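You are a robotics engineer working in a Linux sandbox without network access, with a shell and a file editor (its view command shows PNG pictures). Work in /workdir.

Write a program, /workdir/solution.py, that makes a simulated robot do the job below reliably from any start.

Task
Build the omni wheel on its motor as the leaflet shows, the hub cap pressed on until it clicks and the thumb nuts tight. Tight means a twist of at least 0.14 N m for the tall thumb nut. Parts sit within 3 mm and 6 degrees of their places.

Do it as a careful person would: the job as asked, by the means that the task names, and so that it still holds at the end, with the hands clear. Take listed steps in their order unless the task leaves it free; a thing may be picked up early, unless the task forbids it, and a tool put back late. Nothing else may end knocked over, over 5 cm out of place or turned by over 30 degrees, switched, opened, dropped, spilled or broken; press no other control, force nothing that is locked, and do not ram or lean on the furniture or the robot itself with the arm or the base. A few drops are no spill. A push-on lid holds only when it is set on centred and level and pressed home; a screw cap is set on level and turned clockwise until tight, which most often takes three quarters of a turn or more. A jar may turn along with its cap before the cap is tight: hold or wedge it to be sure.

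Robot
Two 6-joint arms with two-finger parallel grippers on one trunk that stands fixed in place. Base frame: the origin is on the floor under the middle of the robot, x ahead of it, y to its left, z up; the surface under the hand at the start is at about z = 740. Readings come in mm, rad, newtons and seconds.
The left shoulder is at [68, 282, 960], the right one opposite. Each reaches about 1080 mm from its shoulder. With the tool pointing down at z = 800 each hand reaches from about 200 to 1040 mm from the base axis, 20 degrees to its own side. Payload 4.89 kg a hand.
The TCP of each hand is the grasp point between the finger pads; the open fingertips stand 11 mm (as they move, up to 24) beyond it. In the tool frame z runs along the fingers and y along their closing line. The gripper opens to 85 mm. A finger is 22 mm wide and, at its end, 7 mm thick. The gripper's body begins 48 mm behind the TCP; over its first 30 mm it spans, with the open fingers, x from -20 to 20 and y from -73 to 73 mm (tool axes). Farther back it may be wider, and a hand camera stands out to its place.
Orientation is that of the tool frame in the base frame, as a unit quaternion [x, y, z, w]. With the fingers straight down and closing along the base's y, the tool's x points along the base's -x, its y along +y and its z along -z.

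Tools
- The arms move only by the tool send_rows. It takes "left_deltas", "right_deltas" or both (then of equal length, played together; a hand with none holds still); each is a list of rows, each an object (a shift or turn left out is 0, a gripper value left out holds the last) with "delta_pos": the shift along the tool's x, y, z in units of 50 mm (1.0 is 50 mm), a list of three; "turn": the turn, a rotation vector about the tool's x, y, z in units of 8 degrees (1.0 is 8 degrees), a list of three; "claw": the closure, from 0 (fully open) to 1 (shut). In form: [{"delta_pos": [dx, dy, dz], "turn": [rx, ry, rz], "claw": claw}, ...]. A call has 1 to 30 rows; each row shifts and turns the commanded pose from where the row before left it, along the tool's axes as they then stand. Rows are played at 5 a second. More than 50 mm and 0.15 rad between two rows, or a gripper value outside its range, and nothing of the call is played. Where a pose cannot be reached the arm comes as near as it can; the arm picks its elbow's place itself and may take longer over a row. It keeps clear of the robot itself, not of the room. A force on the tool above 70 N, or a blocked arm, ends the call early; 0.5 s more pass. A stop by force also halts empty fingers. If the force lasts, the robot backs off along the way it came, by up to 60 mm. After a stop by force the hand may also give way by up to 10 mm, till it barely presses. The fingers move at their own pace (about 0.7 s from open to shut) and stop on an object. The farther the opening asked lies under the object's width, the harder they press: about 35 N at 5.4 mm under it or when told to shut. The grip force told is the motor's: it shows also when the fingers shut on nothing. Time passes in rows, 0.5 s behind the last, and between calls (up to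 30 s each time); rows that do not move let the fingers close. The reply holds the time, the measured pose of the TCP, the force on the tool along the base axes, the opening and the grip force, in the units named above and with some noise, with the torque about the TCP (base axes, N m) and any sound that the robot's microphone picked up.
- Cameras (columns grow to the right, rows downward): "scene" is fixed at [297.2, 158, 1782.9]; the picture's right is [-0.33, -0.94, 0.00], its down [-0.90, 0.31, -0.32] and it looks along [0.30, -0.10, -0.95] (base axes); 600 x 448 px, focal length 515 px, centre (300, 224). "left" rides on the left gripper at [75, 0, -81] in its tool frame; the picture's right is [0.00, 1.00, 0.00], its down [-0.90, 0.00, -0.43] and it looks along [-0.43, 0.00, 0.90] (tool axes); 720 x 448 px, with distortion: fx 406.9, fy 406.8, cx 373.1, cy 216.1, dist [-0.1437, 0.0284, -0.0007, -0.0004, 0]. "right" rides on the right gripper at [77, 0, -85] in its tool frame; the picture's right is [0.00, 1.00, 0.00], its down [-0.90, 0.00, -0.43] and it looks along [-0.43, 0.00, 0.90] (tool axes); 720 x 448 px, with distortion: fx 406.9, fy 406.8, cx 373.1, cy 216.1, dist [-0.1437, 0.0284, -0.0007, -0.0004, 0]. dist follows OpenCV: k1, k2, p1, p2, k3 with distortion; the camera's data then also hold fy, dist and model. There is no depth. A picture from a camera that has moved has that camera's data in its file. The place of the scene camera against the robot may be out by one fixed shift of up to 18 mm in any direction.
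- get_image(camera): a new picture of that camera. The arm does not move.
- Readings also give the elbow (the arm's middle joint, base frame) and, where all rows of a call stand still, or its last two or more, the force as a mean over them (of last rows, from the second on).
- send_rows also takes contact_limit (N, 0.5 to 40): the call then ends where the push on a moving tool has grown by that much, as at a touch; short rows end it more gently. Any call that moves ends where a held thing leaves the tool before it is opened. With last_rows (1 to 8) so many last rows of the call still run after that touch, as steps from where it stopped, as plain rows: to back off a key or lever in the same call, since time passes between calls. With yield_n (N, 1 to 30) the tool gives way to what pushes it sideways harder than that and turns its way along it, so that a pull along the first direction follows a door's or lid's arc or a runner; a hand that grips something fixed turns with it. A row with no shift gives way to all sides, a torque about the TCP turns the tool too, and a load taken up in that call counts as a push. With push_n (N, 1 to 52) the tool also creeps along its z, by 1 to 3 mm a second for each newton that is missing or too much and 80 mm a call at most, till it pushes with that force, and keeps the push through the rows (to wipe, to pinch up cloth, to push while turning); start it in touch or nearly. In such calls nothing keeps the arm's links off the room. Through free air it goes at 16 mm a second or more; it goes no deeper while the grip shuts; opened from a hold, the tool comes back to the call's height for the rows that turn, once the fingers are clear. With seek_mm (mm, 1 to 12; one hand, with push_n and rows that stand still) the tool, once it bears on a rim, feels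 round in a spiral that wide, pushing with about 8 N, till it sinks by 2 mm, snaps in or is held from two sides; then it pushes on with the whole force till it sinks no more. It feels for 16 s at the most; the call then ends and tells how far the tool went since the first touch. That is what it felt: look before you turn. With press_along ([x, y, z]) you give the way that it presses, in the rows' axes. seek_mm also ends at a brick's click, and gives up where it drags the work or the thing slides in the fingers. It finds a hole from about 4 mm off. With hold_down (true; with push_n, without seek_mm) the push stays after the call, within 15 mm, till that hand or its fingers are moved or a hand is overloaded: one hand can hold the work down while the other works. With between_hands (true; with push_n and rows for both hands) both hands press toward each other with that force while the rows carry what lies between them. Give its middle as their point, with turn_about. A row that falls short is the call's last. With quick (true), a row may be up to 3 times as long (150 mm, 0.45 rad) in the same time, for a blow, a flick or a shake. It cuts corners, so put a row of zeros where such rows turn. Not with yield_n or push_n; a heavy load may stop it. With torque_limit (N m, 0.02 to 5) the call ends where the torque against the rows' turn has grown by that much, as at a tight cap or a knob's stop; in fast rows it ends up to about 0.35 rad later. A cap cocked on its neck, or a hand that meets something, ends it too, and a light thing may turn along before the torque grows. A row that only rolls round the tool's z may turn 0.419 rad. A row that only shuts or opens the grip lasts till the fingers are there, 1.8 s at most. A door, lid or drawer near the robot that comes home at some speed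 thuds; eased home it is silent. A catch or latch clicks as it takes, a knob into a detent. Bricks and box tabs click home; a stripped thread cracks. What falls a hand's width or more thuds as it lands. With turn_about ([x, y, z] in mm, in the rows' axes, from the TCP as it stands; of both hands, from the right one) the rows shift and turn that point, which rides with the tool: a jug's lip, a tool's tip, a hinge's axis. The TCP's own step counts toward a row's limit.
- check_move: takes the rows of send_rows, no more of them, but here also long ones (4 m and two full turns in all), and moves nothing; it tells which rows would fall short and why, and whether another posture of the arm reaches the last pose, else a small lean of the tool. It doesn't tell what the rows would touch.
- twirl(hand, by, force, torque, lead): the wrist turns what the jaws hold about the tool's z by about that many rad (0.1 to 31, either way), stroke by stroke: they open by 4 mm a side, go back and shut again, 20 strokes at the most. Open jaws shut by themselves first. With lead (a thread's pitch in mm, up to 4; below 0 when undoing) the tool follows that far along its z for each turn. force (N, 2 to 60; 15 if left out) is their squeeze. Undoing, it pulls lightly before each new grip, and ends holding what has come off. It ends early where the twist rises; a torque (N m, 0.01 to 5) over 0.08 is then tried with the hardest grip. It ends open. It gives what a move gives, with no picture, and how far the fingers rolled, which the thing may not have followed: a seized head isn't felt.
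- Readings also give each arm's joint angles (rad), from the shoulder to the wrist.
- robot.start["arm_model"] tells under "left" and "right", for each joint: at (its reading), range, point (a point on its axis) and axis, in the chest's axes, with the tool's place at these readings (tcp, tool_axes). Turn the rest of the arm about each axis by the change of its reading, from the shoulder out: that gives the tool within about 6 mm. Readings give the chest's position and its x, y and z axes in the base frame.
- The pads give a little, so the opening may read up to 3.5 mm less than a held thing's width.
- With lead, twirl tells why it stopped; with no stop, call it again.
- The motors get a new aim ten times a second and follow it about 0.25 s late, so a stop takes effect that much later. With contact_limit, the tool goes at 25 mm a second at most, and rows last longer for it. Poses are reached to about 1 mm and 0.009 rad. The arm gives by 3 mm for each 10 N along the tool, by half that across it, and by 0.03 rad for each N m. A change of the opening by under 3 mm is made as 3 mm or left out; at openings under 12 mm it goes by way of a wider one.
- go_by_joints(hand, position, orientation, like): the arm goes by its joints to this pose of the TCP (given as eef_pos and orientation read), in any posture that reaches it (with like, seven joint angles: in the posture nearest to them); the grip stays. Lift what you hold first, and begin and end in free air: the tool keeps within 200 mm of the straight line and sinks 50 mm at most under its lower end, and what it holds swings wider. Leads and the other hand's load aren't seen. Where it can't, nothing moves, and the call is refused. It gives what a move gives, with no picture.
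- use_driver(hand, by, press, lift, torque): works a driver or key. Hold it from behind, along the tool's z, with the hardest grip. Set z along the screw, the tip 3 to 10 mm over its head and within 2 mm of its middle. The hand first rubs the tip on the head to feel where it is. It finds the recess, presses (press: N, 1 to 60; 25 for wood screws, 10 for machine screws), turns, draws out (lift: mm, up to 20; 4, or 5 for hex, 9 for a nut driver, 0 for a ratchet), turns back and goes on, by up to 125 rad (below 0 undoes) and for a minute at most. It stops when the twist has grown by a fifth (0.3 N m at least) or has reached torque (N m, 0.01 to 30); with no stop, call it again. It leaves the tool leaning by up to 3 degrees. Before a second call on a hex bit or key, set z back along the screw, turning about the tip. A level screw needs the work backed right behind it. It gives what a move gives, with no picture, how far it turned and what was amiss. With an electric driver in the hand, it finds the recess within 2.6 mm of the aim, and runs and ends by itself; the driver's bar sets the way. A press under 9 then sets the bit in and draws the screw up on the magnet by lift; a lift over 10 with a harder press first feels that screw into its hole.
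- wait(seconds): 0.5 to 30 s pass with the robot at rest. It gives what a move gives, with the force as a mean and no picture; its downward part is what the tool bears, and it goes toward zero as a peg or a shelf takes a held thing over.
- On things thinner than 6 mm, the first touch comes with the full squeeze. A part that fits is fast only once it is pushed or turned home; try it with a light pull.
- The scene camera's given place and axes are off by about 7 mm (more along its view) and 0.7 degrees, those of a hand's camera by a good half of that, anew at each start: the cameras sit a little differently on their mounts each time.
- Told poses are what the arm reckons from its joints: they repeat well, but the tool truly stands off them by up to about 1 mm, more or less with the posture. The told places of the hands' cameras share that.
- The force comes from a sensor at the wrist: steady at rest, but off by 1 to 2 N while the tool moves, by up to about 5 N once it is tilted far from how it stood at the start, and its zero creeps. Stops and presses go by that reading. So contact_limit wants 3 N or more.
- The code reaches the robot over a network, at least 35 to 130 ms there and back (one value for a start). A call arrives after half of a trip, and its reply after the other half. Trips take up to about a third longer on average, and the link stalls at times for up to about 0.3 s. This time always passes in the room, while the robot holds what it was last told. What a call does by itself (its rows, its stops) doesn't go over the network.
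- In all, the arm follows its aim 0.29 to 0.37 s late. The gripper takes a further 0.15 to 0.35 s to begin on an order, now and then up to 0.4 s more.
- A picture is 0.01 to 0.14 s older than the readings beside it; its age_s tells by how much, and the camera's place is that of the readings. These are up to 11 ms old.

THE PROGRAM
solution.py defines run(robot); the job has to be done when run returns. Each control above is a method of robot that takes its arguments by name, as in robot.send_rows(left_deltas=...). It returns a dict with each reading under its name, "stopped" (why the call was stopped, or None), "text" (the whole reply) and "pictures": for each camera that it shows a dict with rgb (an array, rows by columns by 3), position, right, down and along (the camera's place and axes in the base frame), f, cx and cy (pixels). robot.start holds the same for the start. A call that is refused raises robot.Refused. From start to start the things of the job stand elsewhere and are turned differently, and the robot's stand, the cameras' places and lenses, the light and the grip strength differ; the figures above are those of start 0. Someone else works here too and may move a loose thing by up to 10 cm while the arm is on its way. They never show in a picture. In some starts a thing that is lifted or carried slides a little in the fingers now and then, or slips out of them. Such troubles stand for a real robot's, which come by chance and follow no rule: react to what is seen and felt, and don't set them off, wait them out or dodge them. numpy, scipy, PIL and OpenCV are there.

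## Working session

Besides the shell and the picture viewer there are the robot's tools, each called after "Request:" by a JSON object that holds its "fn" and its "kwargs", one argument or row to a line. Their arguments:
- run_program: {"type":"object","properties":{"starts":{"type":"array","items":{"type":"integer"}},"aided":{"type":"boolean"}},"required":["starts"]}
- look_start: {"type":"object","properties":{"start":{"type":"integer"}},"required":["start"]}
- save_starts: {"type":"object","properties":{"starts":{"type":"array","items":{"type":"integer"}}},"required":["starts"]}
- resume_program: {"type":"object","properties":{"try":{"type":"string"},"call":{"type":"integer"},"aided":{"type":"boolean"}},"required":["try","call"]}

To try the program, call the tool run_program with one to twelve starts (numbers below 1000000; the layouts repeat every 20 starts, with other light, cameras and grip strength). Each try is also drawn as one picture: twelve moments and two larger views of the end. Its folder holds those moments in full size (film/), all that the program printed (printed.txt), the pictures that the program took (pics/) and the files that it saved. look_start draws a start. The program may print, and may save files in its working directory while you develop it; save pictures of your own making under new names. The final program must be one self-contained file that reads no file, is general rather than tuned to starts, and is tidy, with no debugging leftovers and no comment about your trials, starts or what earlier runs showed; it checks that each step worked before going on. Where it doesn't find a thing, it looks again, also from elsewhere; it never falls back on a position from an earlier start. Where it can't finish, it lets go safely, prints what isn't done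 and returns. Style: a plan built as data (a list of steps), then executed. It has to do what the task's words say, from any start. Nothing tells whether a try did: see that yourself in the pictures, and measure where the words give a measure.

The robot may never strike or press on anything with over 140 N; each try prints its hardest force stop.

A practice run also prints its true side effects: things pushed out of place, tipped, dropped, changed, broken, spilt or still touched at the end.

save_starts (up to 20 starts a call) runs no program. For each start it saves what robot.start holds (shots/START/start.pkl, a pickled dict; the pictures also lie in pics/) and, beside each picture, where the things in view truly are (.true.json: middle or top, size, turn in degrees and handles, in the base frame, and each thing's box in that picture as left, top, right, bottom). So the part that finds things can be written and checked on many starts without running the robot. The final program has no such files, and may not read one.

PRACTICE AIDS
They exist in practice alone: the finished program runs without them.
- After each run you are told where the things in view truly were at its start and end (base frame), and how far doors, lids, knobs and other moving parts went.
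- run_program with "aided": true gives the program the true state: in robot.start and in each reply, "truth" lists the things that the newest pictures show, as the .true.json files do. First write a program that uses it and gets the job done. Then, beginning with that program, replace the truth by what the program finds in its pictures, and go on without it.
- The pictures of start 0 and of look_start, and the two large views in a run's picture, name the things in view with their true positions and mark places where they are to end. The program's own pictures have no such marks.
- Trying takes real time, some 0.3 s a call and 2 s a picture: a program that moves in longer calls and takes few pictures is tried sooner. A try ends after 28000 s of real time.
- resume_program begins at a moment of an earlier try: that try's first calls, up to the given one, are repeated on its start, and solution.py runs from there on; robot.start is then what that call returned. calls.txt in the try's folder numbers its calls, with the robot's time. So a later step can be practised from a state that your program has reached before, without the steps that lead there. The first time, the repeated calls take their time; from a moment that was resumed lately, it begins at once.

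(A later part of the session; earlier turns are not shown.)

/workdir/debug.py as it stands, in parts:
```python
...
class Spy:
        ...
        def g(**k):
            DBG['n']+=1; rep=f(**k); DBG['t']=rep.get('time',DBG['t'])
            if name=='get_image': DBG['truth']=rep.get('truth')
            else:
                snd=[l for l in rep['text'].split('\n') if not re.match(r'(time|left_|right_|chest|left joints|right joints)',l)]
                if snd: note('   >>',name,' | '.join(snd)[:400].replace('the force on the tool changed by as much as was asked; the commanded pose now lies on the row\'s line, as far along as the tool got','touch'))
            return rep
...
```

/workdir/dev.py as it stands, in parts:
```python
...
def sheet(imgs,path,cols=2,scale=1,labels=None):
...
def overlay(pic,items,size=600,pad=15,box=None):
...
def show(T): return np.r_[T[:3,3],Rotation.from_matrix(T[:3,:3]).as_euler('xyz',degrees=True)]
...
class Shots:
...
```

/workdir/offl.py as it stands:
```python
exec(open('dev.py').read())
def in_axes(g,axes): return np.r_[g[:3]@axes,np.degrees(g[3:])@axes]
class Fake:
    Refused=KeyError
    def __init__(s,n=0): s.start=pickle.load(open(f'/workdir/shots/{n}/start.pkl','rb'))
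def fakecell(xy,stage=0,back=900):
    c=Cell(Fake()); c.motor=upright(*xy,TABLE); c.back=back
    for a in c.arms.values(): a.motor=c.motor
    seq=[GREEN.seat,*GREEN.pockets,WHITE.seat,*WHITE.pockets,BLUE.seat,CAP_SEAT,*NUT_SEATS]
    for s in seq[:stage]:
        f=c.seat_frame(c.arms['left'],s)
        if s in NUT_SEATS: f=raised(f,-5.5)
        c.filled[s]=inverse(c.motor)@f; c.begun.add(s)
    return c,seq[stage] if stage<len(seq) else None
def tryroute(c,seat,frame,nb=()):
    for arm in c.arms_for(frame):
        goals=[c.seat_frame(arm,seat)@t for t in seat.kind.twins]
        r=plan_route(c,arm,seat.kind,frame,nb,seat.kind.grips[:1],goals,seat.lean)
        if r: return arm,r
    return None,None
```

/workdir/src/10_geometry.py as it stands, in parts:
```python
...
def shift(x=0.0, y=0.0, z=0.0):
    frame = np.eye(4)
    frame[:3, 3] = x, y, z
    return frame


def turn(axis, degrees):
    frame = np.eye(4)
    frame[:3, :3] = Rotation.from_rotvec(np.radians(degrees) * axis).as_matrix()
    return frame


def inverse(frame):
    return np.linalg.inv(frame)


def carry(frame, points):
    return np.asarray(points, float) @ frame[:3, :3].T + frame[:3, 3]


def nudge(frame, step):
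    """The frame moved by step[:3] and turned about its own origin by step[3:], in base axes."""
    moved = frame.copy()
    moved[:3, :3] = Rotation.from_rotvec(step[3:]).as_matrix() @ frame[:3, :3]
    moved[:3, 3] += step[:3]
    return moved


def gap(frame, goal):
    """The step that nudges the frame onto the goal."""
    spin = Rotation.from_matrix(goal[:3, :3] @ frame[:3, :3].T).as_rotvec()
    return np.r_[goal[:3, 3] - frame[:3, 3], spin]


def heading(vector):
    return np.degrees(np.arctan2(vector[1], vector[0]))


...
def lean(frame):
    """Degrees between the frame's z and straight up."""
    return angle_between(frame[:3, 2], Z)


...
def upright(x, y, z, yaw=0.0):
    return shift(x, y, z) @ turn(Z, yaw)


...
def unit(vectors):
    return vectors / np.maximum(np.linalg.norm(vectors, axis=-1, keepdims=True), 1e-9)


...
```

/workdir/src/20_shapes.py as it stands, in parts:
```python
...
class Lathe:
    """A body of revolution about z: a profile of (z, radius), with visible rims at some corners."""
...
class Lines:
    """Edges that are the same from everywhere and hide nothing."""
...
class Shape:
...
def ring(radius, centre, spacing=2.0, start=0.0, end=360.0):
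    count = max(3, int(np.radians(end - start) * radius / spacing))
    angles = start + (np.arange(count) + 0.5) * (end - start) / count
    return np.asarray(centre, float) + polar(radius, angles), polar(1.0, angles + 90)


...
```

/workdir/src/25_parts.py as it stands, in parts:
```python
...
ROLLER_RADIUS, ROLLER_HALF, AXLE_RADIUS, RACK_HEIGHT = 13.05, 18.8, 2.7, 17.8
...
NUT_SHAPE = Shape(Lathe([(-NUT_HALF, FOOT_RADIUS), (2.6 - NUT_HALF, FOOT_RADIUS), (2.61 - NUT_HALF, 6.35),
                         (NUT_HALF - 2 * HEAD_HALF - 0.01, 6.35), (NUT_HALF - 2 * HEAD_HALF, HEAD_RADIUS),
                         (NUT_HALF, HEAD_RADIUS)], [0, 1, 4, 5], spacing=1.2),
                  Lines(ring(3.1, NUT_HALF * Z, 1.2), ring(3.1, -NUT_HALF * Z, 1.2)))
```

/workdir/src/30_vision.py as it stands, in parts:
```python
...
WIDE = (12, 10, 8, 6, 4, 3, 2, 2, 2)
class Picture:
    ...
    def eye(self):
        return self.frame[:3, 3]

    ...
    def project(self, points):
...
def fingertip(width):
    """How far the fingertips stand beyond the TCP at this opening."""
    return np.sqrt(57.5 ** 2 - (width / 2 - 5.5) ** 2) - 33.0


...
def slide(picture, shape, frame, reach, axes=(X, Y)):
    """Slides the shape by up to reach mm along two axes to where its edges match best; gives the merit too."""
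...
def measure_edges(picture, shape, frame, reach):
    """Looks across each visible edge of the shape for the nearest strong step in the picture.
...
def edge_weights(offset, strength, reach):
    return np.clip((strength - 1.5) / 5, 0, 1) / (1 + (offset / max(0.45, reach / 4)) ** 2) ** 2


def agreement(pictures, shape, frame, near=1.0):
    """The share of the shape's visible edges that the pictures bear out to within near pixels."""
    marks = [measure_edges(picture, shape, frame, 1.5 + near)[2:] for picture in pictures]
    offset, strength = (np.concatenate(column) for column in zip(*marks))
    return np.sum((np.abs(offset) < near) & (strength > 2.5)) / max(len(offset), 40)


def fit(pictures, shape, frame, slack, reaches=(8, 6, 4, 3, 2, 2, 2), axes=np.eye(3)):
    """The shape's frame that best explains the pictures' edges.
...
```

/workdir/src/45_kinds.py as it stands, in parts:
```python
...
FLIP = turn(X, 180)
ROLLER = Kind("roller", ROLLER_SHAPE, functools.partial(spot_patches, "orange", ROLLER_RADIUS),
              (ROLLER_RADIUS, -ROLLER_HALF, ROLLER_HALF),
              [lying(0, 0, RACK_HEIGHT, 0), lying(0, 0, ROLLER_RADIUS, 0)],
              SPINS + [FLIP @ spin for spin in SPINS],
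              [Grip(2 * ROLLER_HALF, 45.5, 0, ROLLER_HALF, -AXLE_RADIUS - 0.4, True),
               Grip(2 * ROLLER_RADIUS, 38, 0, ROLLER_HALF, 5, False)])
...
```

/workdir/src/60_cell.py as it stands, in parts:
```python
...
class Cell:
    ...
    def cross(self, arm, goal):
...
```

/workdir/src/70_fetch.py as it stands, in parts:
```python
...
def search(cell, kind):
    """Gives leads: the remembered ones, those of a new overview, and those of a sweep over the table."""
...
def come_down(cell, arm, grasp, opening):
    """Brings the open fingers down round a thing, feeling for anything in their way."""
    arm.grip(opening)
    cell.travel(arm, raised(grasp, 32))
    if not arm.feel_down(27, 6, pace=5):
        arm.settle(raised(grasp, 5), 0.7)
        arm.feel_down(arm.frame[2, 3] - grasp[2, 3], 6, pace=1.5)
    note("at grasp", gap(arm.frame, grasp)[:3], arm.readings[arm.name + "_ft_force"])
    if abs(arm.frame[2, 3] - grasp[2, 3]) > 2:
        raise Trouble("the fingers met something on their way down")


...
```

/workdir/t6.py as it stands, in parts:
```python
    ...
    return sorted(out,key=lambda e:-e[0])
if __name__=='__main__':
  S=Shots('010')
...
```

View /workdir/runs/013_start32/film.png

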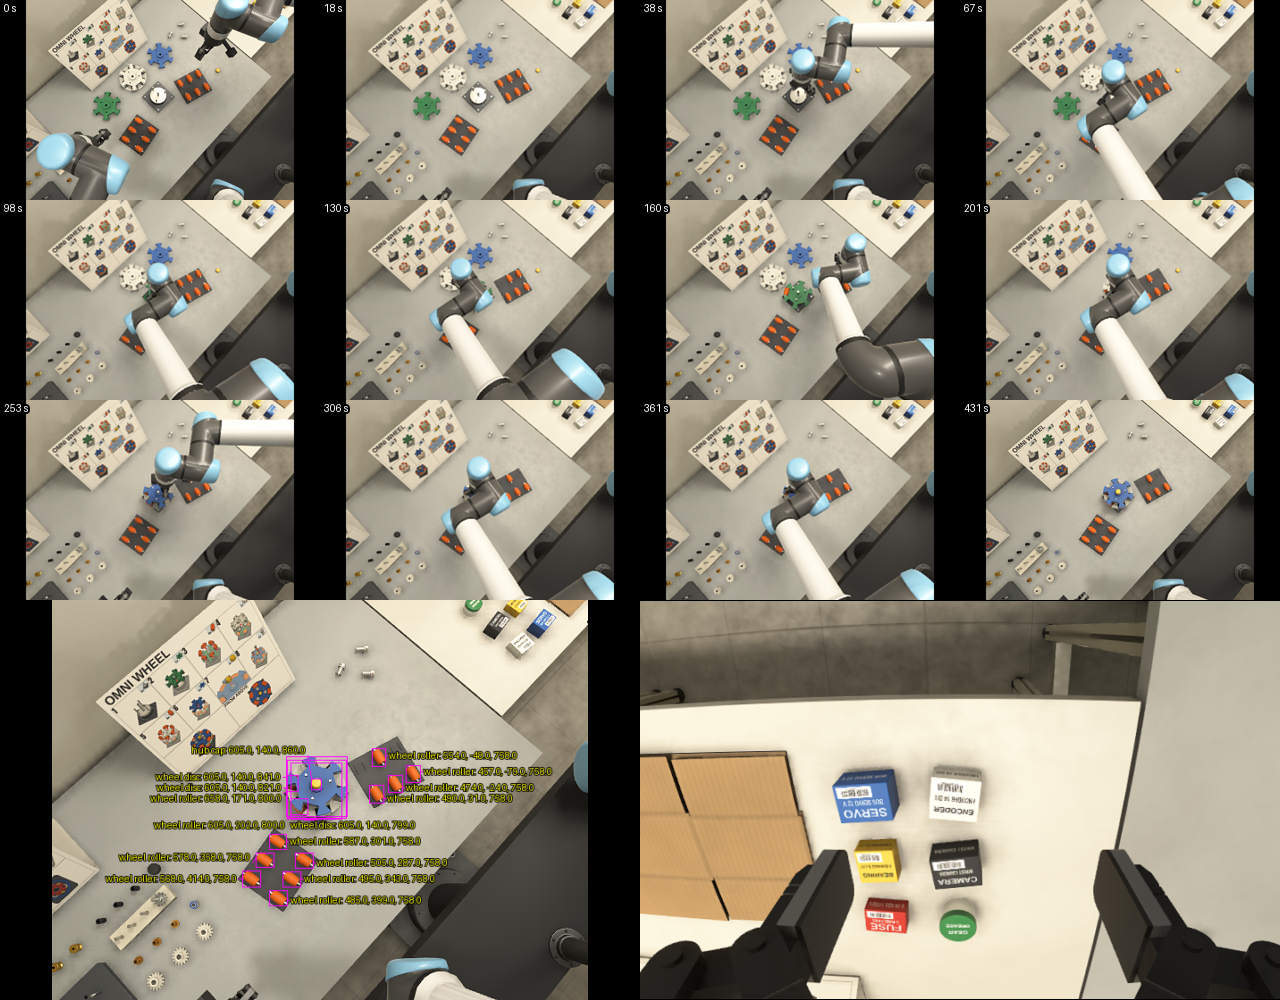

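```bash
cd /workdir && cat > tmp/c2.py <<'E'
exec(open('offl.py').read())
import re
cases=[(23,38),(23,41),(28,77),(28,80),(26,35),(27,36)]
ims=[]
for s,p in cases:
    S=Shots(f'013_start{s}'); pic=S[p]
    lines=open(f'runs/013_start{s}/printed.txt').read().split('\n')
    k=[i for i,l in enumerate(lines) if f' p{p} ' in l and 'in hand' in l][0]
    tv=[l for l in lines[:k] if 'two views' in l][-1]; rt=[l for l in lines[:k] if '] route' in l][-1]
    num=lambda t:np.array([float(x) for x in re.findall(r'-?\d+\.?\d*',t)])
    def fr(v):
        T=np.eye(4);T[:3,3]=v[:3];T[:3,:3]=Rotation.from_euler('xyz',v[3:],degrees=True).as_matrix();return T
    nut=fr(num(tv.split('views')[1].split(']')[0])); grasp=fr(num(rt.split('grasp')[1].split(']')[0]))
    held=inverse(grasp)@nut; exp=pic.tool@held; axes=pic.tool[:3,:3]
    far=fit([pic],NUT_SHAPE,slide(pic,NUT_SHAPE,exp,10,axes.T[1:])[1],(3,.5,3,.5,10,.5),WIDE,axes)
    t=S.S[p][0]['truth']; th=t['things'] if isinstance(t,dict) else t
    near=[x for x in th if np.linalg.norm(np.array(x['centre'])-exp[:3,3])<12]
    print(s,p,'exp',exp[:3,3],'far',far[:3,3],in_axes(gap(exp,far),axes),[(x['name'],x['centre'],x['tilt'],x['size']) for x in near], 'lean exp/far',lean(exp),lean(far),'tool',show(pic.tool))
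    c=pic.project(exp[:3,3])
    ims+= [overlay(pic,[(NUT_SHAPE,f)],size=400,box=(*c,150)) for f in (exp,far)]
sheet(ims,'tmp/o.png',cols=4)
E
python3 tmp/c2.py
```

```text
23 38 exp [590.08 139.7  878.06] far [590.36 139.97 872.78] [-4.57  0.39  2.63 -0.06 -2.81 -0.12] [] lean exp/far 0.04686278782837747 2.8594266258729117 tool [602.38 127.53 895.1  179.96 -59.96 135.37]
23 41 exp [590.79 139.91 877.47] far [591.1  140.31 872.28] [-4.45  0.52  2.67  0.05 -2.28  0.09] [] lean exp/far 0.36472941533791803 2.5933913354734695 tool [ 603.08  127.83  894.6  -179.59  -59.7   134.91]
28 77 exp [537.99 -40.87 877.4 ] far [540.3  -38.85 874.75] [-0.25  0.57  4.01 -0.04  5.62  0.05] [] lean exp/far 0.05709871472199549 5.567788238818333 tool [ 524.22  -48.89  897.8   180.     45.06 -149.76]
28 80 exp [536.54 -40.76 878.36] far [538.08 -39.63 875.94] [ 0.37  0.2   3.06 -0.05  5.49  0.06] [] lean exp/far 0.057014791554154697 5.545819457570985 tool [ 522.82  -48.79  898.8  -179.98   44.94 -149.64]
26 35 exp [689.12  92.18 877.12] far [693.34  92.61 874.72] [-1.31  0.42  4.68 -0.02  6.96  0.02] [] lean exp/far 0.2506422638616881 7.192938452319274 tool [673.28  92.13 897.6  179.85  44.77 179.94]
27 36 exp [639.45  39.68 877.14] far [641.42  39.77 874.9 ] [ 0.2   0.1   2.97  0.03  5.79 -0.04] [] lean exp/far 0.2071182807759811 5.614346084599195 tool [ 623.46   39.72  897.5  -179.85   45.18 -179.94]
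```

View /workdir/tmp/o.png

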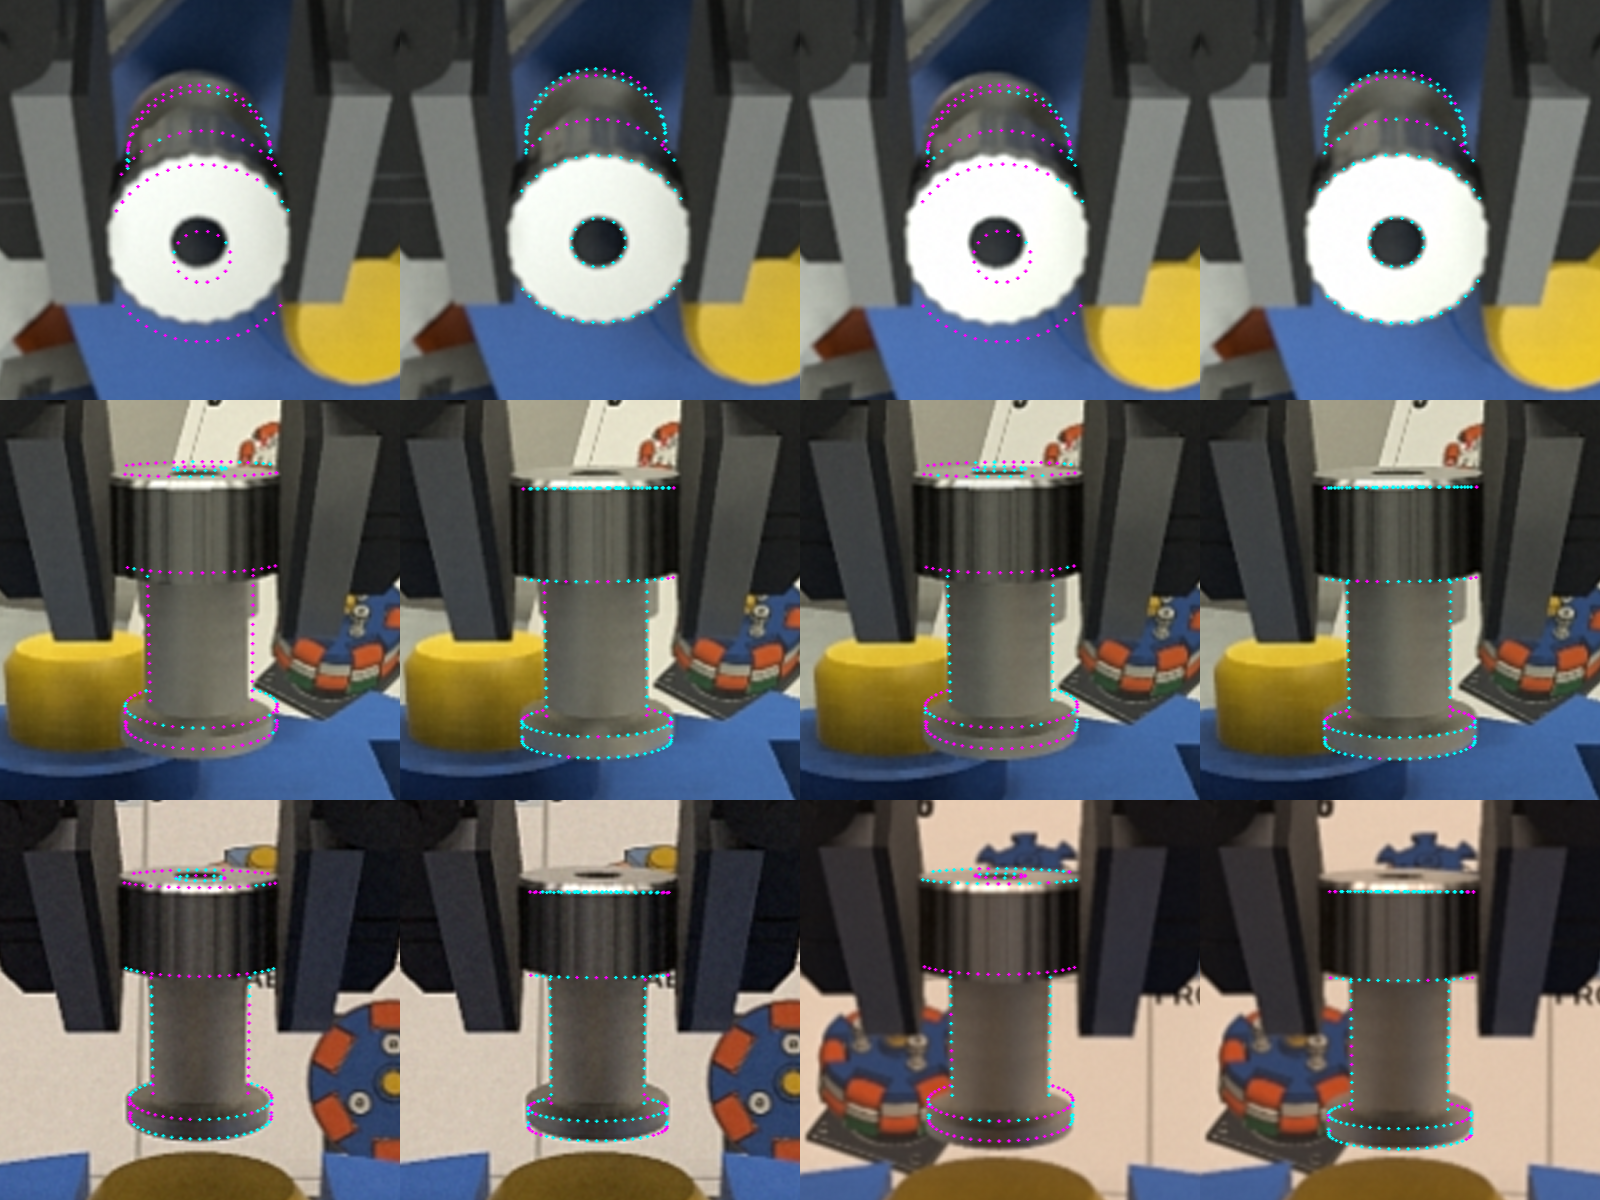

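```bash
cd /workdir && cat > tmp/c3.py <<'E'
exec(open('offl.py').read())
import re
num=lambda t:np.array([float(x) for x in re.findall(r'-?\d+\.?\d*',t)])
def fr(v):
    T=np.eye(4);T[:3,3]=v[:3];T[:3,:3]=Rotation.from_euler('xyz',v[3:],degrees=True).as_matrix();return T
def inhand_cases(runs):
    out=[]
    for run in runs:
        S=Shots(run); lines=open(f'runs/{run}/printed.txt').read().split('\n')
        for k,l in enumerate(lines):
            if 'in hand' in l and 20<float(l.split('width')[1])<21.5:
                p=int(re.search(r' p(\d+) ',l).group(1))
                tv=[l for l in lines[:k] if 'two views' in l][-1]; rt=[l for l in lines[:k] if '] route' in l][-1]; ag=[l for l in lines[:k] if 'at grasp' in l][-1]
                nut=fr(num(tv.split('views')[1].split(']')[0])); grasp=fr(num(rt.split('grasp')[1].split(']')[0]))
                grasp[:3,3]-=num(ag.split('grasp')[1].split(']')[0])
                held=inverse(grasp)@nut; held=shift(y=-carry(held,10.5*Z)[1])@held
                pic=S[p]; out.append((run,p,pic,pic.tool@held))
    return out
names='half foot_h head_b chamfer Rf Rn Rh Rt hole'.split()
def make(v):
    half,foot_h,head_b,ch,Rf,Rn,Rh,Rt,hole=v
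    return Shape(Lathe([(-half,Rf),(foot_h,Rf),(foot_h+.01,Rn),(head_b-.01,Rn),(head_b,Rh),(ch,Rh),(half,Rt)],[0,1,4,5,6],spacing=1.2),Lines(ring(hole,half*Z,1.2),ring(hole,-half*Z,1.2)))
if __name__=='__main__':
    cases=inhand_cases([f'013_start{s}' for s in (21,23,26,27,28)])
    v=np.array([15.75,-13.15,5.25,14.9,9.3,6.2,10.4,9.6,3.0])
    frames=[]
    for run,p,pic,exp in cases:
        axes=pic.tool[:3,:3]; sh=make(v)
        frames.append(fit([pic],sh,slide(pic,sh,exp,6,axes.T[1:])[1],(1,.5,1,.5,1,.5),(4,3,2,2),axes))
    for it in range(8):
        sh=make(v); N=len(cases); H=np.zeros((9+6*N,9+6*N)); b=np.zeros(9+6*N)
        for i,(run,p,pic,exp) in enumerate(cases):
            F=frames[i]; P,slope,off,st=measure_edges(pic,sh,F,2); L=carry(inverse(F),P); r=np.hypot(L[:,0],L[:,1]); z=L[:,2]
            rad=np.c_[L[:,:2]/r[:,None],0*r]@F[:3,:3].T; dr=(slope*rad).sum(1); dz=slope@F[:3,2]
            J=np.zeros((len(P),9+6*N)); e=lambda a,b:np.abs(a-b)<1e-3
            J[:,0]=dz*(e(z,v[0])*1.-e(z,-v[0])); J[:,1]=dz*e(z,v[1]); J[:,2]=dz*e(z,v[2]); J[:,3]=dz*e(z,v[3])
            for k in range(4,9): J[:,k]=dr*e(r,v[k])
            J[:,9+6*i:15+6*i]=np.c_[slope,np.cross(P-F[:3,3],slope)]
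            w=edge_weights(off,st,2)*0.3
            H+=J.T*w@J; b+=J.T*w@off
            axes=pic.tool[:3,:3]; sp=np.kron(np.eye(2),axes)/(np.array([.9,.5,.9,1,1.5,1])*np.repeat([1,np.radians(1)],3)); K=sp@sp.T
            s=slice(9+6*i,15+6*i); H[s,s]+=K; b[s]+=K@gap(F,exp)
        H[:9,:9]+=np.eye(9); d=np.linalg.solve(H,b); v=v+d[:9]; frames=[nudge(F,d[9+6*i:15+6*i]) for i,F in enumerate(frames)]
        print(dict(zip(names,v.round(2).tolist())))
    sh=make(v); ims=[]
    for (run,p,pic,exp),F in zip(cases,frames):
        axes=pic.tool[:3,:3]; far=fit([pic],sh,F,(3,.5,3,.5,10,.5),(3,2,2,2),axes)
        print(run,p,'pitch',round(show(pic.tool)[4]),in_axes(gap(exp,F),axes),round(agreement([pic],sh,F),2),'far',in_axes(gap(exp,far),axes),round(agreement([pic],sh,far),2),'world',(F[:3,3]-exp[:3,3])@upright(0,0,0,heading(pic.tool[:3,1])-90)[:3,:3])
        ims.append(overlay(pic,[(sh,F)],size=400,box=(*pic.project(F[:3,3]),140)))
    sheet(ims[::2][:12],'tmp/o.png',cols=4)
E
python3 tmp/c3.py
```

```text
{'half': 15.73, 'foot_h': -13.14, 'head_b': 5.29, 'chamfer': 14.84, 'Rf': 9.46, 'Rn': 6.26, 'Rh': 10.59, 'Rt': 9.86, 'hole': 3.06}
{'half': 15.72, 'foot_h': -13.13, 'head_b': 5.33, 'chamfer': 14.78, 'Rf': 9.51, 'Rn': 6.29, 'Rh': 10.59, 'Rt': 9.92, 'hole': 3.06}
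{'half': 15.72, 'foot_h': -13.13, 'head_b': 5.35, 'chamfer': 14.74, 'Rf': 9.54, 'Rn': 6.31, 'Rh': 10.58, 'Rt': 9.94, 'hole': 3.06}
{'half': 15.72, 'foot_h': -13.14, 'head_b': 5.37, 'chamfer': 14.71, 'Rf': 9.55, 'Rn': 6.32, 'Rh': 10.58, 'Rt': 9.96, 'hole': 3.06}
{'half': 15.73, 'foot_h': -13.14, 'head_b': 5.38, 'chamfer': 14.69, 'Rf': 9.56, 'Rn': 6.33, 'Rh': 10.57, 'Rt': 9.96, 'hole': 3.06}
{'half': 15.73, 'foot_h': -13.14, 'head_b': 5.39, 'chamfer': 14.67, 'Rf': 9.56, 'Rn': 6.33, 'Rh': 10.57, 'Rt': 9.97, 'hole': 3.06}
{'half': 15.73, 'foot_h': -13.15, 'head_b': 5.39, 'chamfer': 14.66, 'Rf': 9.57, 'Rn': 6.33, 'Rh': 10.57, 'Rt': 9.97, 'hole': 3.06}
{'half': 15.73, 'foot_h': -13.15, 'head_b': 5.4, 'chamfer': 14.66, 'Rf': 9.57, 'Rn': 6.33, 'Rh': 10.57, 'Rt': 9.97, 'hole': 3.06}
013_start21 37 pitch 55 [-0.37  0.19  0.28  0.06 -0.68 -0.09] 0.71 far [-1.07  0.18  1.18  0.11 -0.82 -0.15] 0.73 world [0.44 0.19 0.14]
013_start23 38 pitch -60 [-1.38  0.36 -0.7  -0.08  0.13 -0.14] 0.78 far [-1.56  0.43 -0.75 -0.16 -0.53 -0.29] 0.8 world [ 1.3   0.36 -0.84]
013_start23 41 pitch -60 [-0.88  0.55 -0.25  0.03  0.18  0.05] 0.77 far [-1.15  0.63  0.03 -0.05 -0.06 -0.08] 0.78 world [ 0.66  0.54 -0.63]
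013_start23 44 pitch -60 [-0.72  0.26 -0.04 -0.09  0.36 -0.16] 0.81 far [-1.12  0.31  0.46 -0.18  0.2  -0.31] 0.81 world [ 0.4   0.26 -0.61]
013_start26 35 pitch 45 [-0.03  0.3  -0.34 -0.19  1.01  0.2 ] 0.68 far [ 0.71  0.31 -1.37 -0.21  1.47  0.21] 0.75 world [-0.22  0.3   0.26]
013_start26 40 pitch 45 [ 0.46  0.09  0.83 -0.12 -0.4   0.12] 0.79 far [ 0.22  0.11  1.27 -0.09 -0.58  0.09] 0.79 world [ 0.26  0.09 -0.92]
013_start26 50 pitch -60 [-0.29  0.3  -0.54 -0.07 -0.45 -0.12] 0.87 far [-0.06  0.33 -0.89 -0.11 -0.5  -0.18] 0.9 world [0.61 0.3  0.02]
013_start27 36 pitch 45 [ 0.76  0.14  0.36 -0.21 -0.25  0.21] 0.75 far [ 0.92  0.13  0.05 -0.26 -0.61  0.26] 0.77 world [-0.28  0.14 -0.8 ]
013_start27 41 pitch 45 [-0.18 -0.14  0.19 -0.01  0.39  0.01] 0.62 far [-0.44 -0.13  0.75 -0.01  1.16  0.01] 0.68 world [ 0.26 -0.14 -0.01]
013_start27 42 pitch 45 [ 0.35 -0.2   0.27 -0.03  0.3   0.03] 0.64 far [ 0.33 -0.22  0.39 -0.05  0.86  0.05] 0.63 world [-0.05 -0.2  -0.44]
013_start27 49 pitch 45 [ 0.69 -0.2   0.34  0.18  0.46 -0.18] 0.72 far [ 0.69 -0.21  0.38  0.22  0.74 -0.22] 0.74 world [-0.25 -0.2  -0.72]
013_start28 38 pitch -60 [-0.41  0.27 -0.26  0.07  0.2   0.11] 0.84 far [-0.49  0.29 -0.15  0.05  0.21  0.08] 0.84 world [ 0.42  0.27 -0.22]
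013_start28 41 pitch -60 [-0.43  0.33 -0.36 -0.   -0.11 -0.  ] 0.85 far [-0.42  0.38 -0.41 -0.07 -0.18 -0.12] 0.83 world [ 0.53  0.33 -0.2 ]
013_start28 44 pitch -60 [-0.54 -0.   -0.42  0.15 -0.22  0.27] 0.87 far [-0.54 -0.02 -0.48  0.22 -0.31  0.38] 0.88 world [ 0.63 -0.   -0.26]
013_start28 52 pitch -60 [-0.97  0.17 -0.85  0.18 -0.48  0.32] 0.87 far [-0.95  0.18 -0.91  0.24 -0.55  0.41] 0.88 world [ 1.22  0.17 -0.41]
013_start28 55 pitch -60 [-0.67 -0.03 -0.84 -0.06 -0.2  -0.11] 0.86 far [-0.47 -0.03 -1.13 -0.08 -0.18 -0.14] 0.88 world [ 1.06 -0.03 -0.16]
013_start28 58 pitch -60 [-0.93  0.28 -1.04  0.02 -0.67  0.04] 0.89 far [-0.78  0.3  -1.26  0.02 -0.72  0.04] 0.89 world [ 1.36  0.28 -0.29]
013_start28 61 pitch -60 [-0.27  0.36 -0.45  0.12 -0.42  0.21] 0.9 far [-0.15  0.38 -0.63  0.12 -0.42  0.21] 0.91 world [ 0.53  0.36 -0.01]
013_start28 72 pitch 45 [ 1.31  0.56  0.72 -0.2  -0.26  0.2 ] 0.76 far [ 1.35  0.6   0.69 -0.18 -0.26  0.18] 0.78 world [-0.42  0.56 -1.43]
013_start28 77 pitch 45 [ 1.02  0.52  0.54 -0.13 -0.39  0.13] 0.76 far [ 1.2   0.57  0.18 -0.05 -0.86  0.05] 0.75 world [-0.34  0.52 -1.1 ]
013_start28 80 pitch 45 [ 1.47  0.18  0.55 -0.1   0.08  0.1 ] 0.77 far [ 1.58  0.19  0.4  -0.09  0.15  0.09] 0.77 world [-0.65  0.18 -1.43]
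013_start28 83 pitch 45 [ 1.31  0.43  0.74 -0.07 -0.2   0.07] 0.79 far [ 1.35  0.46  0.71 -0.04 -0.18  0.04] 0.78 world [-0.41  0.44 -1.45]
```

View /workdir/tmp/o.png

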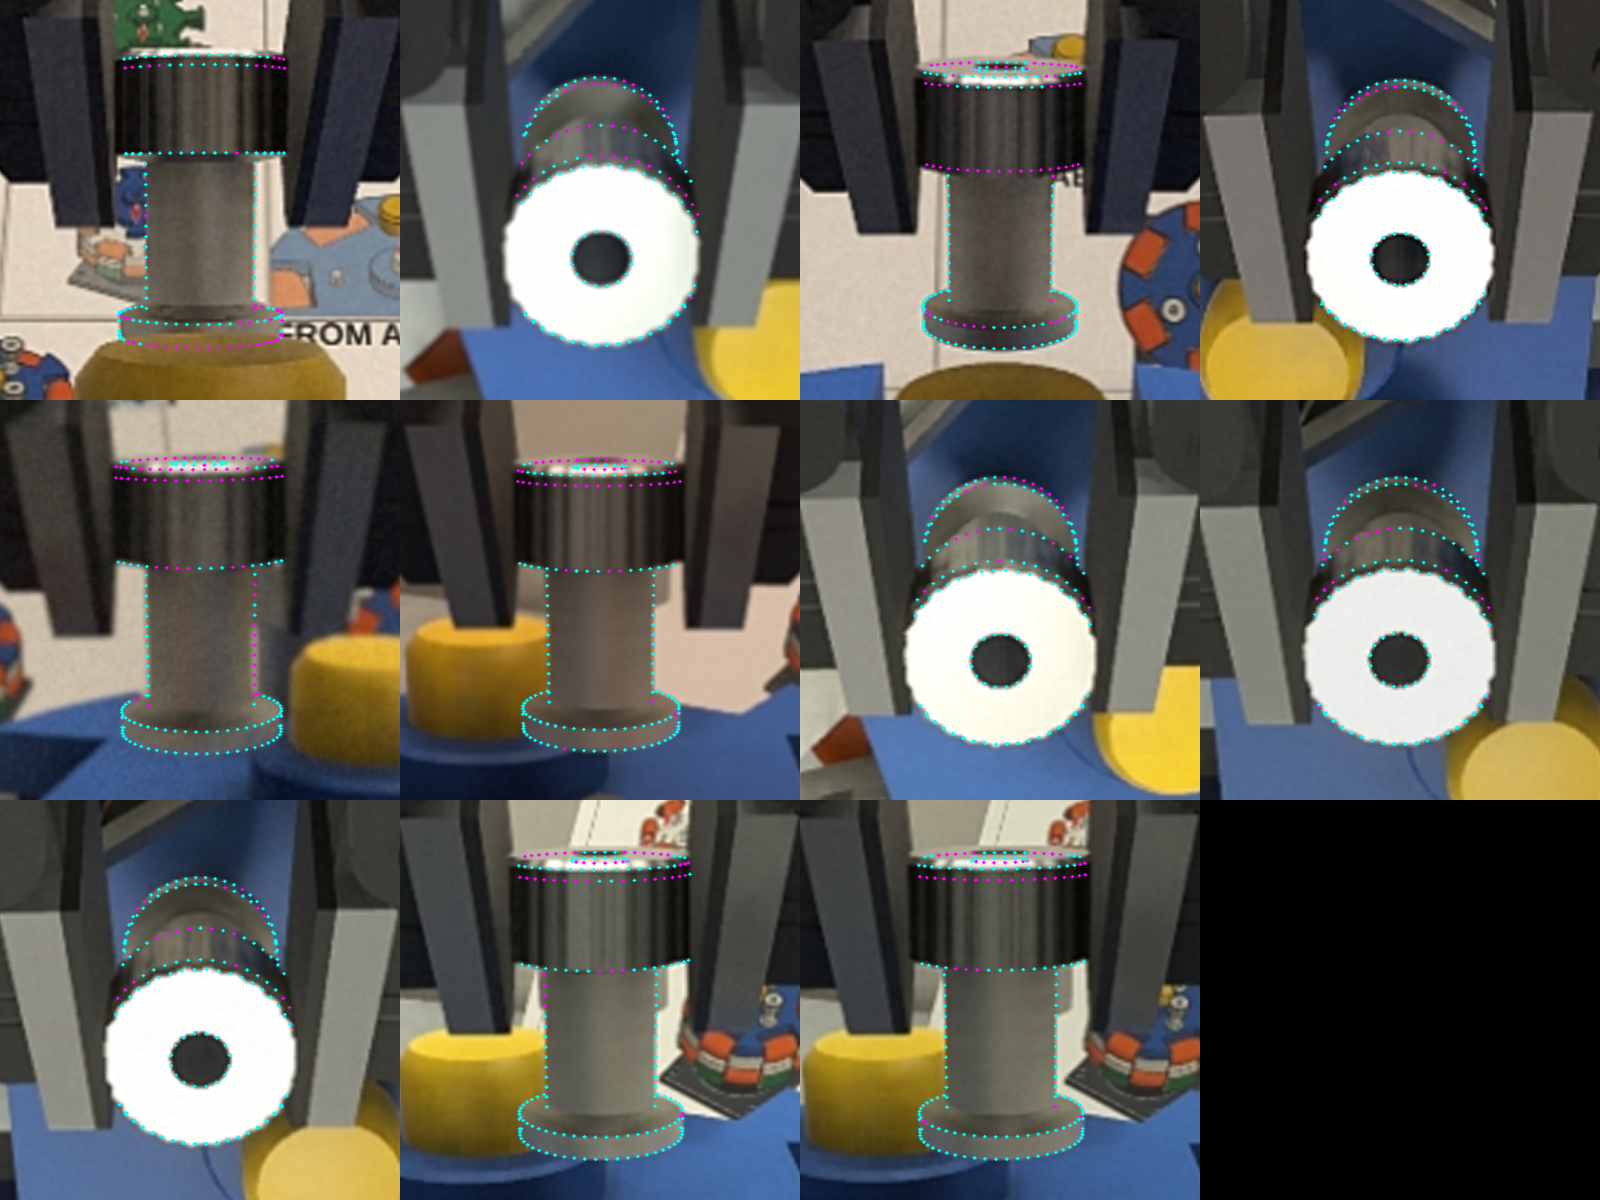

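```bash
cd /workdir && sed -i 's/v=np.array(\[15.75,-13.15,5.25,14.9,9.3,6.2,10.4,9.6,3.0\])/v=np.array([16.15,-13.55,5.0,15.45,9.55,6.33,10.57,9.9,3.05])/' tmp/c3.py && python3 tmp/c3.py
```

```text
{'half': 16.09, 'foot_h': -13.51, 'head_b': 4.97, 'chamfer': 15.31, 'Rf': 9.55, 'Rn': 6.32, 'Rh': 10.57, 'Rt': 9.93, 'hole': 3.06}
{'half': 16.1, 'foot_h': -13.51, 'head_b': 4.96, 'chamfer': 15.27, 'Rf': 9.56, 'Rn': 6.32, 'Rh': 10.54, 'Rt': 9.93, 'hole': 3.06}
{'half': 16.1, 'foot_h': -13.52, 'head_b': 4.95, 'chamfer': 15.25, 'Rf': 9.56, 'Rn': 6.32, 'Rh': 10.51, 'Rt': 9.92, 'hole': 3.06}
{'half': 16.1, 'foot_h': -13.52, 'head_b': 4.94, 'chamfer': 15.24, 'Rf': 9.56, 'Rn': 6.33, 'Rh': 10.49, 'Rt': 9.92, 'hole': 3.06}
{'half': 16.11, 'foot_h': -13.52, 'head_b': 4.94, 'chamfer': 15.24, 'Rf': 9.56, 'Rn': 6.33, 'Rh': 10.47, 'Rt': 9.92, 'hole': 3.06}
{'half': 16.11, 'foot_h': -13.53, 'head_b': 4.94, 'chamfer': 15.23, 'Rf': 9.56, 'Rn': 6.33, 'Rh': 10.46, 'Rt': 9.92, 'hole': 3.06}
{'half': 16.11, 'foot_h': -13.53, 'head_b': 4.93, 'chamfer': 15.23, 'Rf': 9.56, 'Rn': 6.33, 'Rh': 10.45, 'Rt': 9.92, 'hole': 3.06}
{'half': 16.11, 'foot_h': -13.53, 'head_b': 4.93, 'chamfer': 15.23, 'Rf': 9.56, 'Rn': 6.33, 'Rh': 10.44, 'Rt': 9.92, 'hole': 3.06}
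013_start21 37 pitch 55 [-0.73  0.19  0.07  0.05 -0.58 -0.07] 0.77 far [-1.28  0.19  0.72  0.08 -0.89 -0.12] 0.82 world [0.47 0.19 0.56]
013_start23 38 pitch -60 [-1.52  0.38 -0.79 -0.08  0.11 -0.14] 0.8 far [-1.86  0.4  -0.44 -0.13 -0.13 -0.22] 0.79 world [ 1.45  0.38 -0.91]
013_start23 41 pitch -60 [-0.96  0.55 -0.26  0.03  0.53  0.04] 0.78 far [-1.28  0.63  0.14 -0.01  0.47 -0.01] 0.76 world [ 0.71  0.55 -0.7 ]
013_start23 44 pitch -60 [-0.81  0.24 -0.17 -0.04  0.43 -0.07] 0.79 far [-1.33  0.26  0.66 -0.13  0.69 -0.22] 0.79 world [ 0.55  0.24 -0.62]
013_start26 35 pitch 45 [-0.31  0.32 -0.08 -0.23 -0.91  0.23] 0.93 far [-0.34  0.33 -0.07 -0.26 -1.08  0.26] 0.92 world [0.17 0.32 0.28]
013_start26 40 pitch 45 [ 0.12  0.1   0.76 -0.05  0.07  0.05] 0.9 far [-0.07  0.11  1.08 -0.04  0.25  0.04] 0.89 world [ 0.46  0.1  -0.62]
013_start26 50 pitch -60 [-0.4   0.29 -0.48 -0.08  0.04 -0.14] 0.86 far [-0.26  0.32 -0.7  -0.11  0.06 -0.2 ] 0.85 world [ 0.62  0.29 -0.11]
013_start27 36 pitch 45 [ 0.62  0.13 -0.22 -0.2  -0.12  0.2 ] 0.86 far [ 0.82  0.13 -0.54 -0.24 -0.23  0.24] 0.88 world [-0.59  0.13 -0.28]
013_start27 41 pitch 45 [-0.53 -0.12  0.18  0.03  0.37 -0.03] 0.75 far [-0.85 -0.12  0.73  0.04  0.75 -0.04] 0.76 world [ 0.5  -0.12  0.24]
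013_start27 42 pitch 45 [-0.02 -0.18  0.3   0.06  0.44 -0.06] 0.73 far [-0.16 -0.18  0.55  0.08  0.73 -0.08] 0.74 world [ 0.22 -0.18 -0.2 ]
013_start27 49 pitch 45 [ 0.49 -0.21 -0.13  0.18  0.79 -0.18] 0.85 far [ 0.65 -0.22 -0.35  0.22  0.98 -0.23] 0.85 world [-0.44 -0.21 -0.26]
013_start28 38 pitch -60 [-0.47  0.27 -0.26  0.03  0.71  0.05] 0.84 far [-0.55  0.29 -0.15  0.02  0.77  0.04] 0.83 world [ 0.46  0.27 -0.28]
013_start28 41 pitch -60 [-0.51  0.34 -0.36 -0.03  0.33 -0.04] 0.81 far [-0.52  0.39 -0.36 -0.08  0.36 -0.14] 0.82 world [ 0.57  0.34 -0.26]
013_start28 44 pitch -60 [-0.63 -0.02 -0.41  0.16  0.26  0.28] 0.84 far [-0.7  -0.04 -0.33  0.21  0.23  0.36] 0.84 world [ 0.67 -0.02 -0.34]
013_start28 52 pitch -60 [-1.04  0.18 -0.83  0.2   0.07  0.34] 0.86 far [-1.08  0.18 -0.82  0.24  0.01  0.41] 0.88 world [ 1.24  0.18 -0.49]
013_start28 55 pitch -60 [-0.76 -0.02 -0.8  -0.05  0.31 -0.09] 0.84 far [-0.56 -0.03 -1.08 -0.07  0.41 -0.12] 0.85 world [ 1.07 -0.03 -0.25]
013_start28 58 pitch -60 [-1.    0.29 -1.01  0.03 -0.11  0.06] 0.88 far [-0.89  0.3  -1.19  0.03 -0.13  0.06] 0.89 world [ 1.38  0.29 -0.36]
013_start28 61 pitch -60 [-0.38  0.35 -0.38  0.1   0.12  0.17] 0.86 far [-0.3   0.38 -0.51  0.1   0.15  0.18] 0.88 world [ 0.52  0.35 -0.14]
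013_start28 72 pitch 45 [ 1.08  0.56  0.39 -0.2   0.26  0.2 ] 0.87 far [ 1.15  0.59  0.3  -0.2   0.32  0.2 ] 0.87 world [-0.48  0.56 -1.04]
013_start28 77 pitch 45 [ 0.8   0.52  0.16 -0.15 -0.03  0.15] 0.9 far [ 0.91  0.56 -0.   -0.13 -0.07  0.13] 0.89 world [-0.46  0.52 -0.68]
013_start28 80 pitch 45 [ 1.28  0.18  0.06 -0.12  0.23  0.12] 0.91 far [ 1.52  0.18 -0.29 -0.11  0.21  0.11] 0.94 world [-0.87  0.18 -0.95]
013_start28 83 pitch 45 [ 1.1   0.44  0.37 -0.06  0.29  0.07] 0.89 far [ 1.18  0.46  0.27 -0.05  0.36  0.05] 0.9 world [-0.52  0.44 -1.04]
```

View /workdir/tmp/o.png

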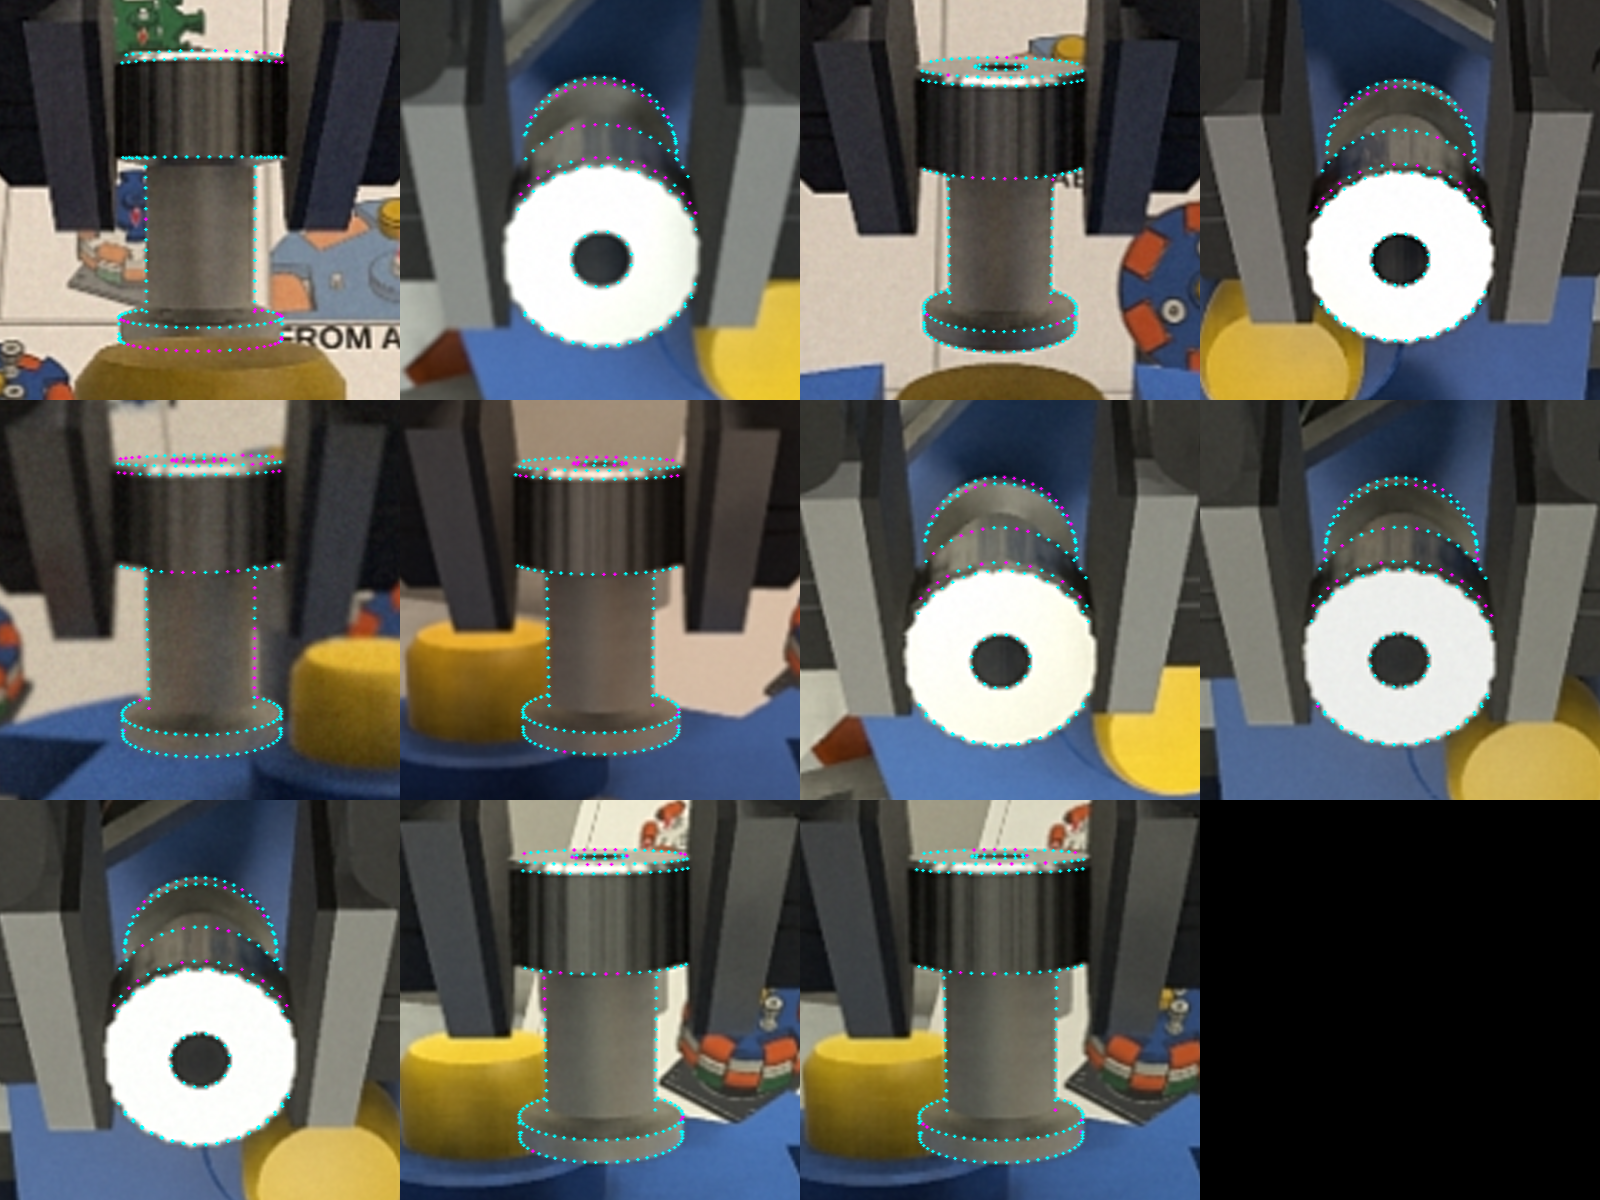

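```bash
cd /workdir && cat > tmp/c4.py <<'E'
exec(open('offl.py').read())
import re,sys
num=lambda t:np.array([float(x) for x in re.findall(r'-?\d+\.?\d*',t)])
def fr(v):
    T=np.eye(4);T[:3,3]=v[:3];T[:3,:3]=Rotation.from_euler('xyz',v[3:],degrees=True).as_matrix();return T
def cases_of(runs,lo,hi,kind):
    out=[]
    for run in runs:
        S=Shots(run); lines=open(f'runs/{run}/printed.txt').read().split('\n')
        for k,l in enumerate(lines):
            if 'in hand' in l and lo<float(l.split('width')[1])<hi:
                p=int(re.search(r' p(\d+) ',l).group(1)); pic=S[p]
                rt=[l for l in lines[:k] if '] route' in l][-1]; ag=[l for l in lines[:k] if 'at grasp' in l][-1]
                grasp=fr(num(rt.split('grasp')[1].split(']')[0])); g=kind.grips[0]
                if kind is ROLLER: held=shift(z=fingertip(g.width)-g.beyond)@turn(X,90)
                else: held=shift(z=fingertip(g.width)-g.beyond)@FLIP
                held=shift(*(num(ag.split('grasp')[1].split(']')[0])@grasp[:3,:3]*(1,0,1)))@held
                out.append((run,p,pic,pic.tool@held))
    return out
runs=[f'013_start{s}' for s in (21,23,26,27,28,32)]
cs=cases_of(runs,37,39,ROLLER); ims=[]
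for R,d in ((13.05,2.5),(12.9,2.5),(12.95,2.3),(12.95,2.7)):
    sh=Shape(Lathe([(ROLLER_HALF * t, R - d * t * t) for t in np.linspace(-1, 1, 9)],[0, 8], spacing=1.2)); res=[]
    for run,p,pic,exp in cs:
        axes=pic.tool[:3,:3]; far=fit([pic],sh,exp,(3,.5,3,.5,10,.5),WIDE,axes); g=in_axes(gap(exp,far),axes)
        s=unit(exp[:3,3]-pic.eye)@axes
        res.append((g[:3]@s,g[:3]@np.cross(Y,s),agreement([pic],sh,far,0.5)))
        if R==13.05: ims.append(overlay(pic,[(sh,far)],size=400,box=(*pic.project(far[:3,3]),170)))
    print(R,d); print(np.array(res).T)
sheet(ims[:8],'tmp/o.png',cols=4)
c,seat=fakecell((555,140),17); print([a.base for a in c.arms.values()])
E
python3 tmp/c4.py
```

```text
13.05 2.5
[[ 1.83  1.4   0.99  1.82  1.16  1.52  2.   -0.49  1.81  2.03  2.03 -0.46]
 [-0.8  -0.09 -0.04  0.56  0.09  0.1   0.36  0.61  0.74  1.48  0.19  0.86]
 [ 0.98  0.93  0.9   0.9   0.9   0.94  0.86  0.86  0.93  0.89  0.83  0.88]]
12.9 2.5
[[ 0.35 -0.03 -0.44  0.45 -0.23  0.05  0.63 -2.01  0.48  0.7   0.53 -1.96]
 [-0.79 -0.09 -0.04  0.55  0.09  0.1   0.36  0.61  0.72  1.47  0.18  0.85]
 [ 0.95  0.86  0.88  0.92  0.87  0.9   0.92  0.84  0.89  0.89  0.89  0.82]]
12.95 2.3
[[ 1.41  1.07  0.56  1.46  0.82  1.16  1.71 -0.92  1.54  1.73  1.44 -0.82]
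 [-0.8  -0.09 -0.03  0.56  0.1   0.1   0.36  0.6   0.73  1.48  0.19  0.86]
 [ 0.92  0.86  0.91  0.92  0.93  0.92  0.96  0.84  0.93  0.93  0.85  0.84]]
12.95 2.7
[[ 0.29  0.02 -0.45  0.35 -0.33  0.07  0.47 -1.94  0.46  0.68  0.65 -1.87]
 [-0.78 -0.09 -0.04  0.55  0.09  0.1   0.36  0.61  0.73  1.46  0.19  0.86]
 [ 0.97  0.83  0.85  0.9   0.89  0.94  0.88  0.84  0.89  0.88  0.86  0.86]]
[array([ 60. , 419.9, 960. ]), array([  60. , -420.1,  960. ])]
```

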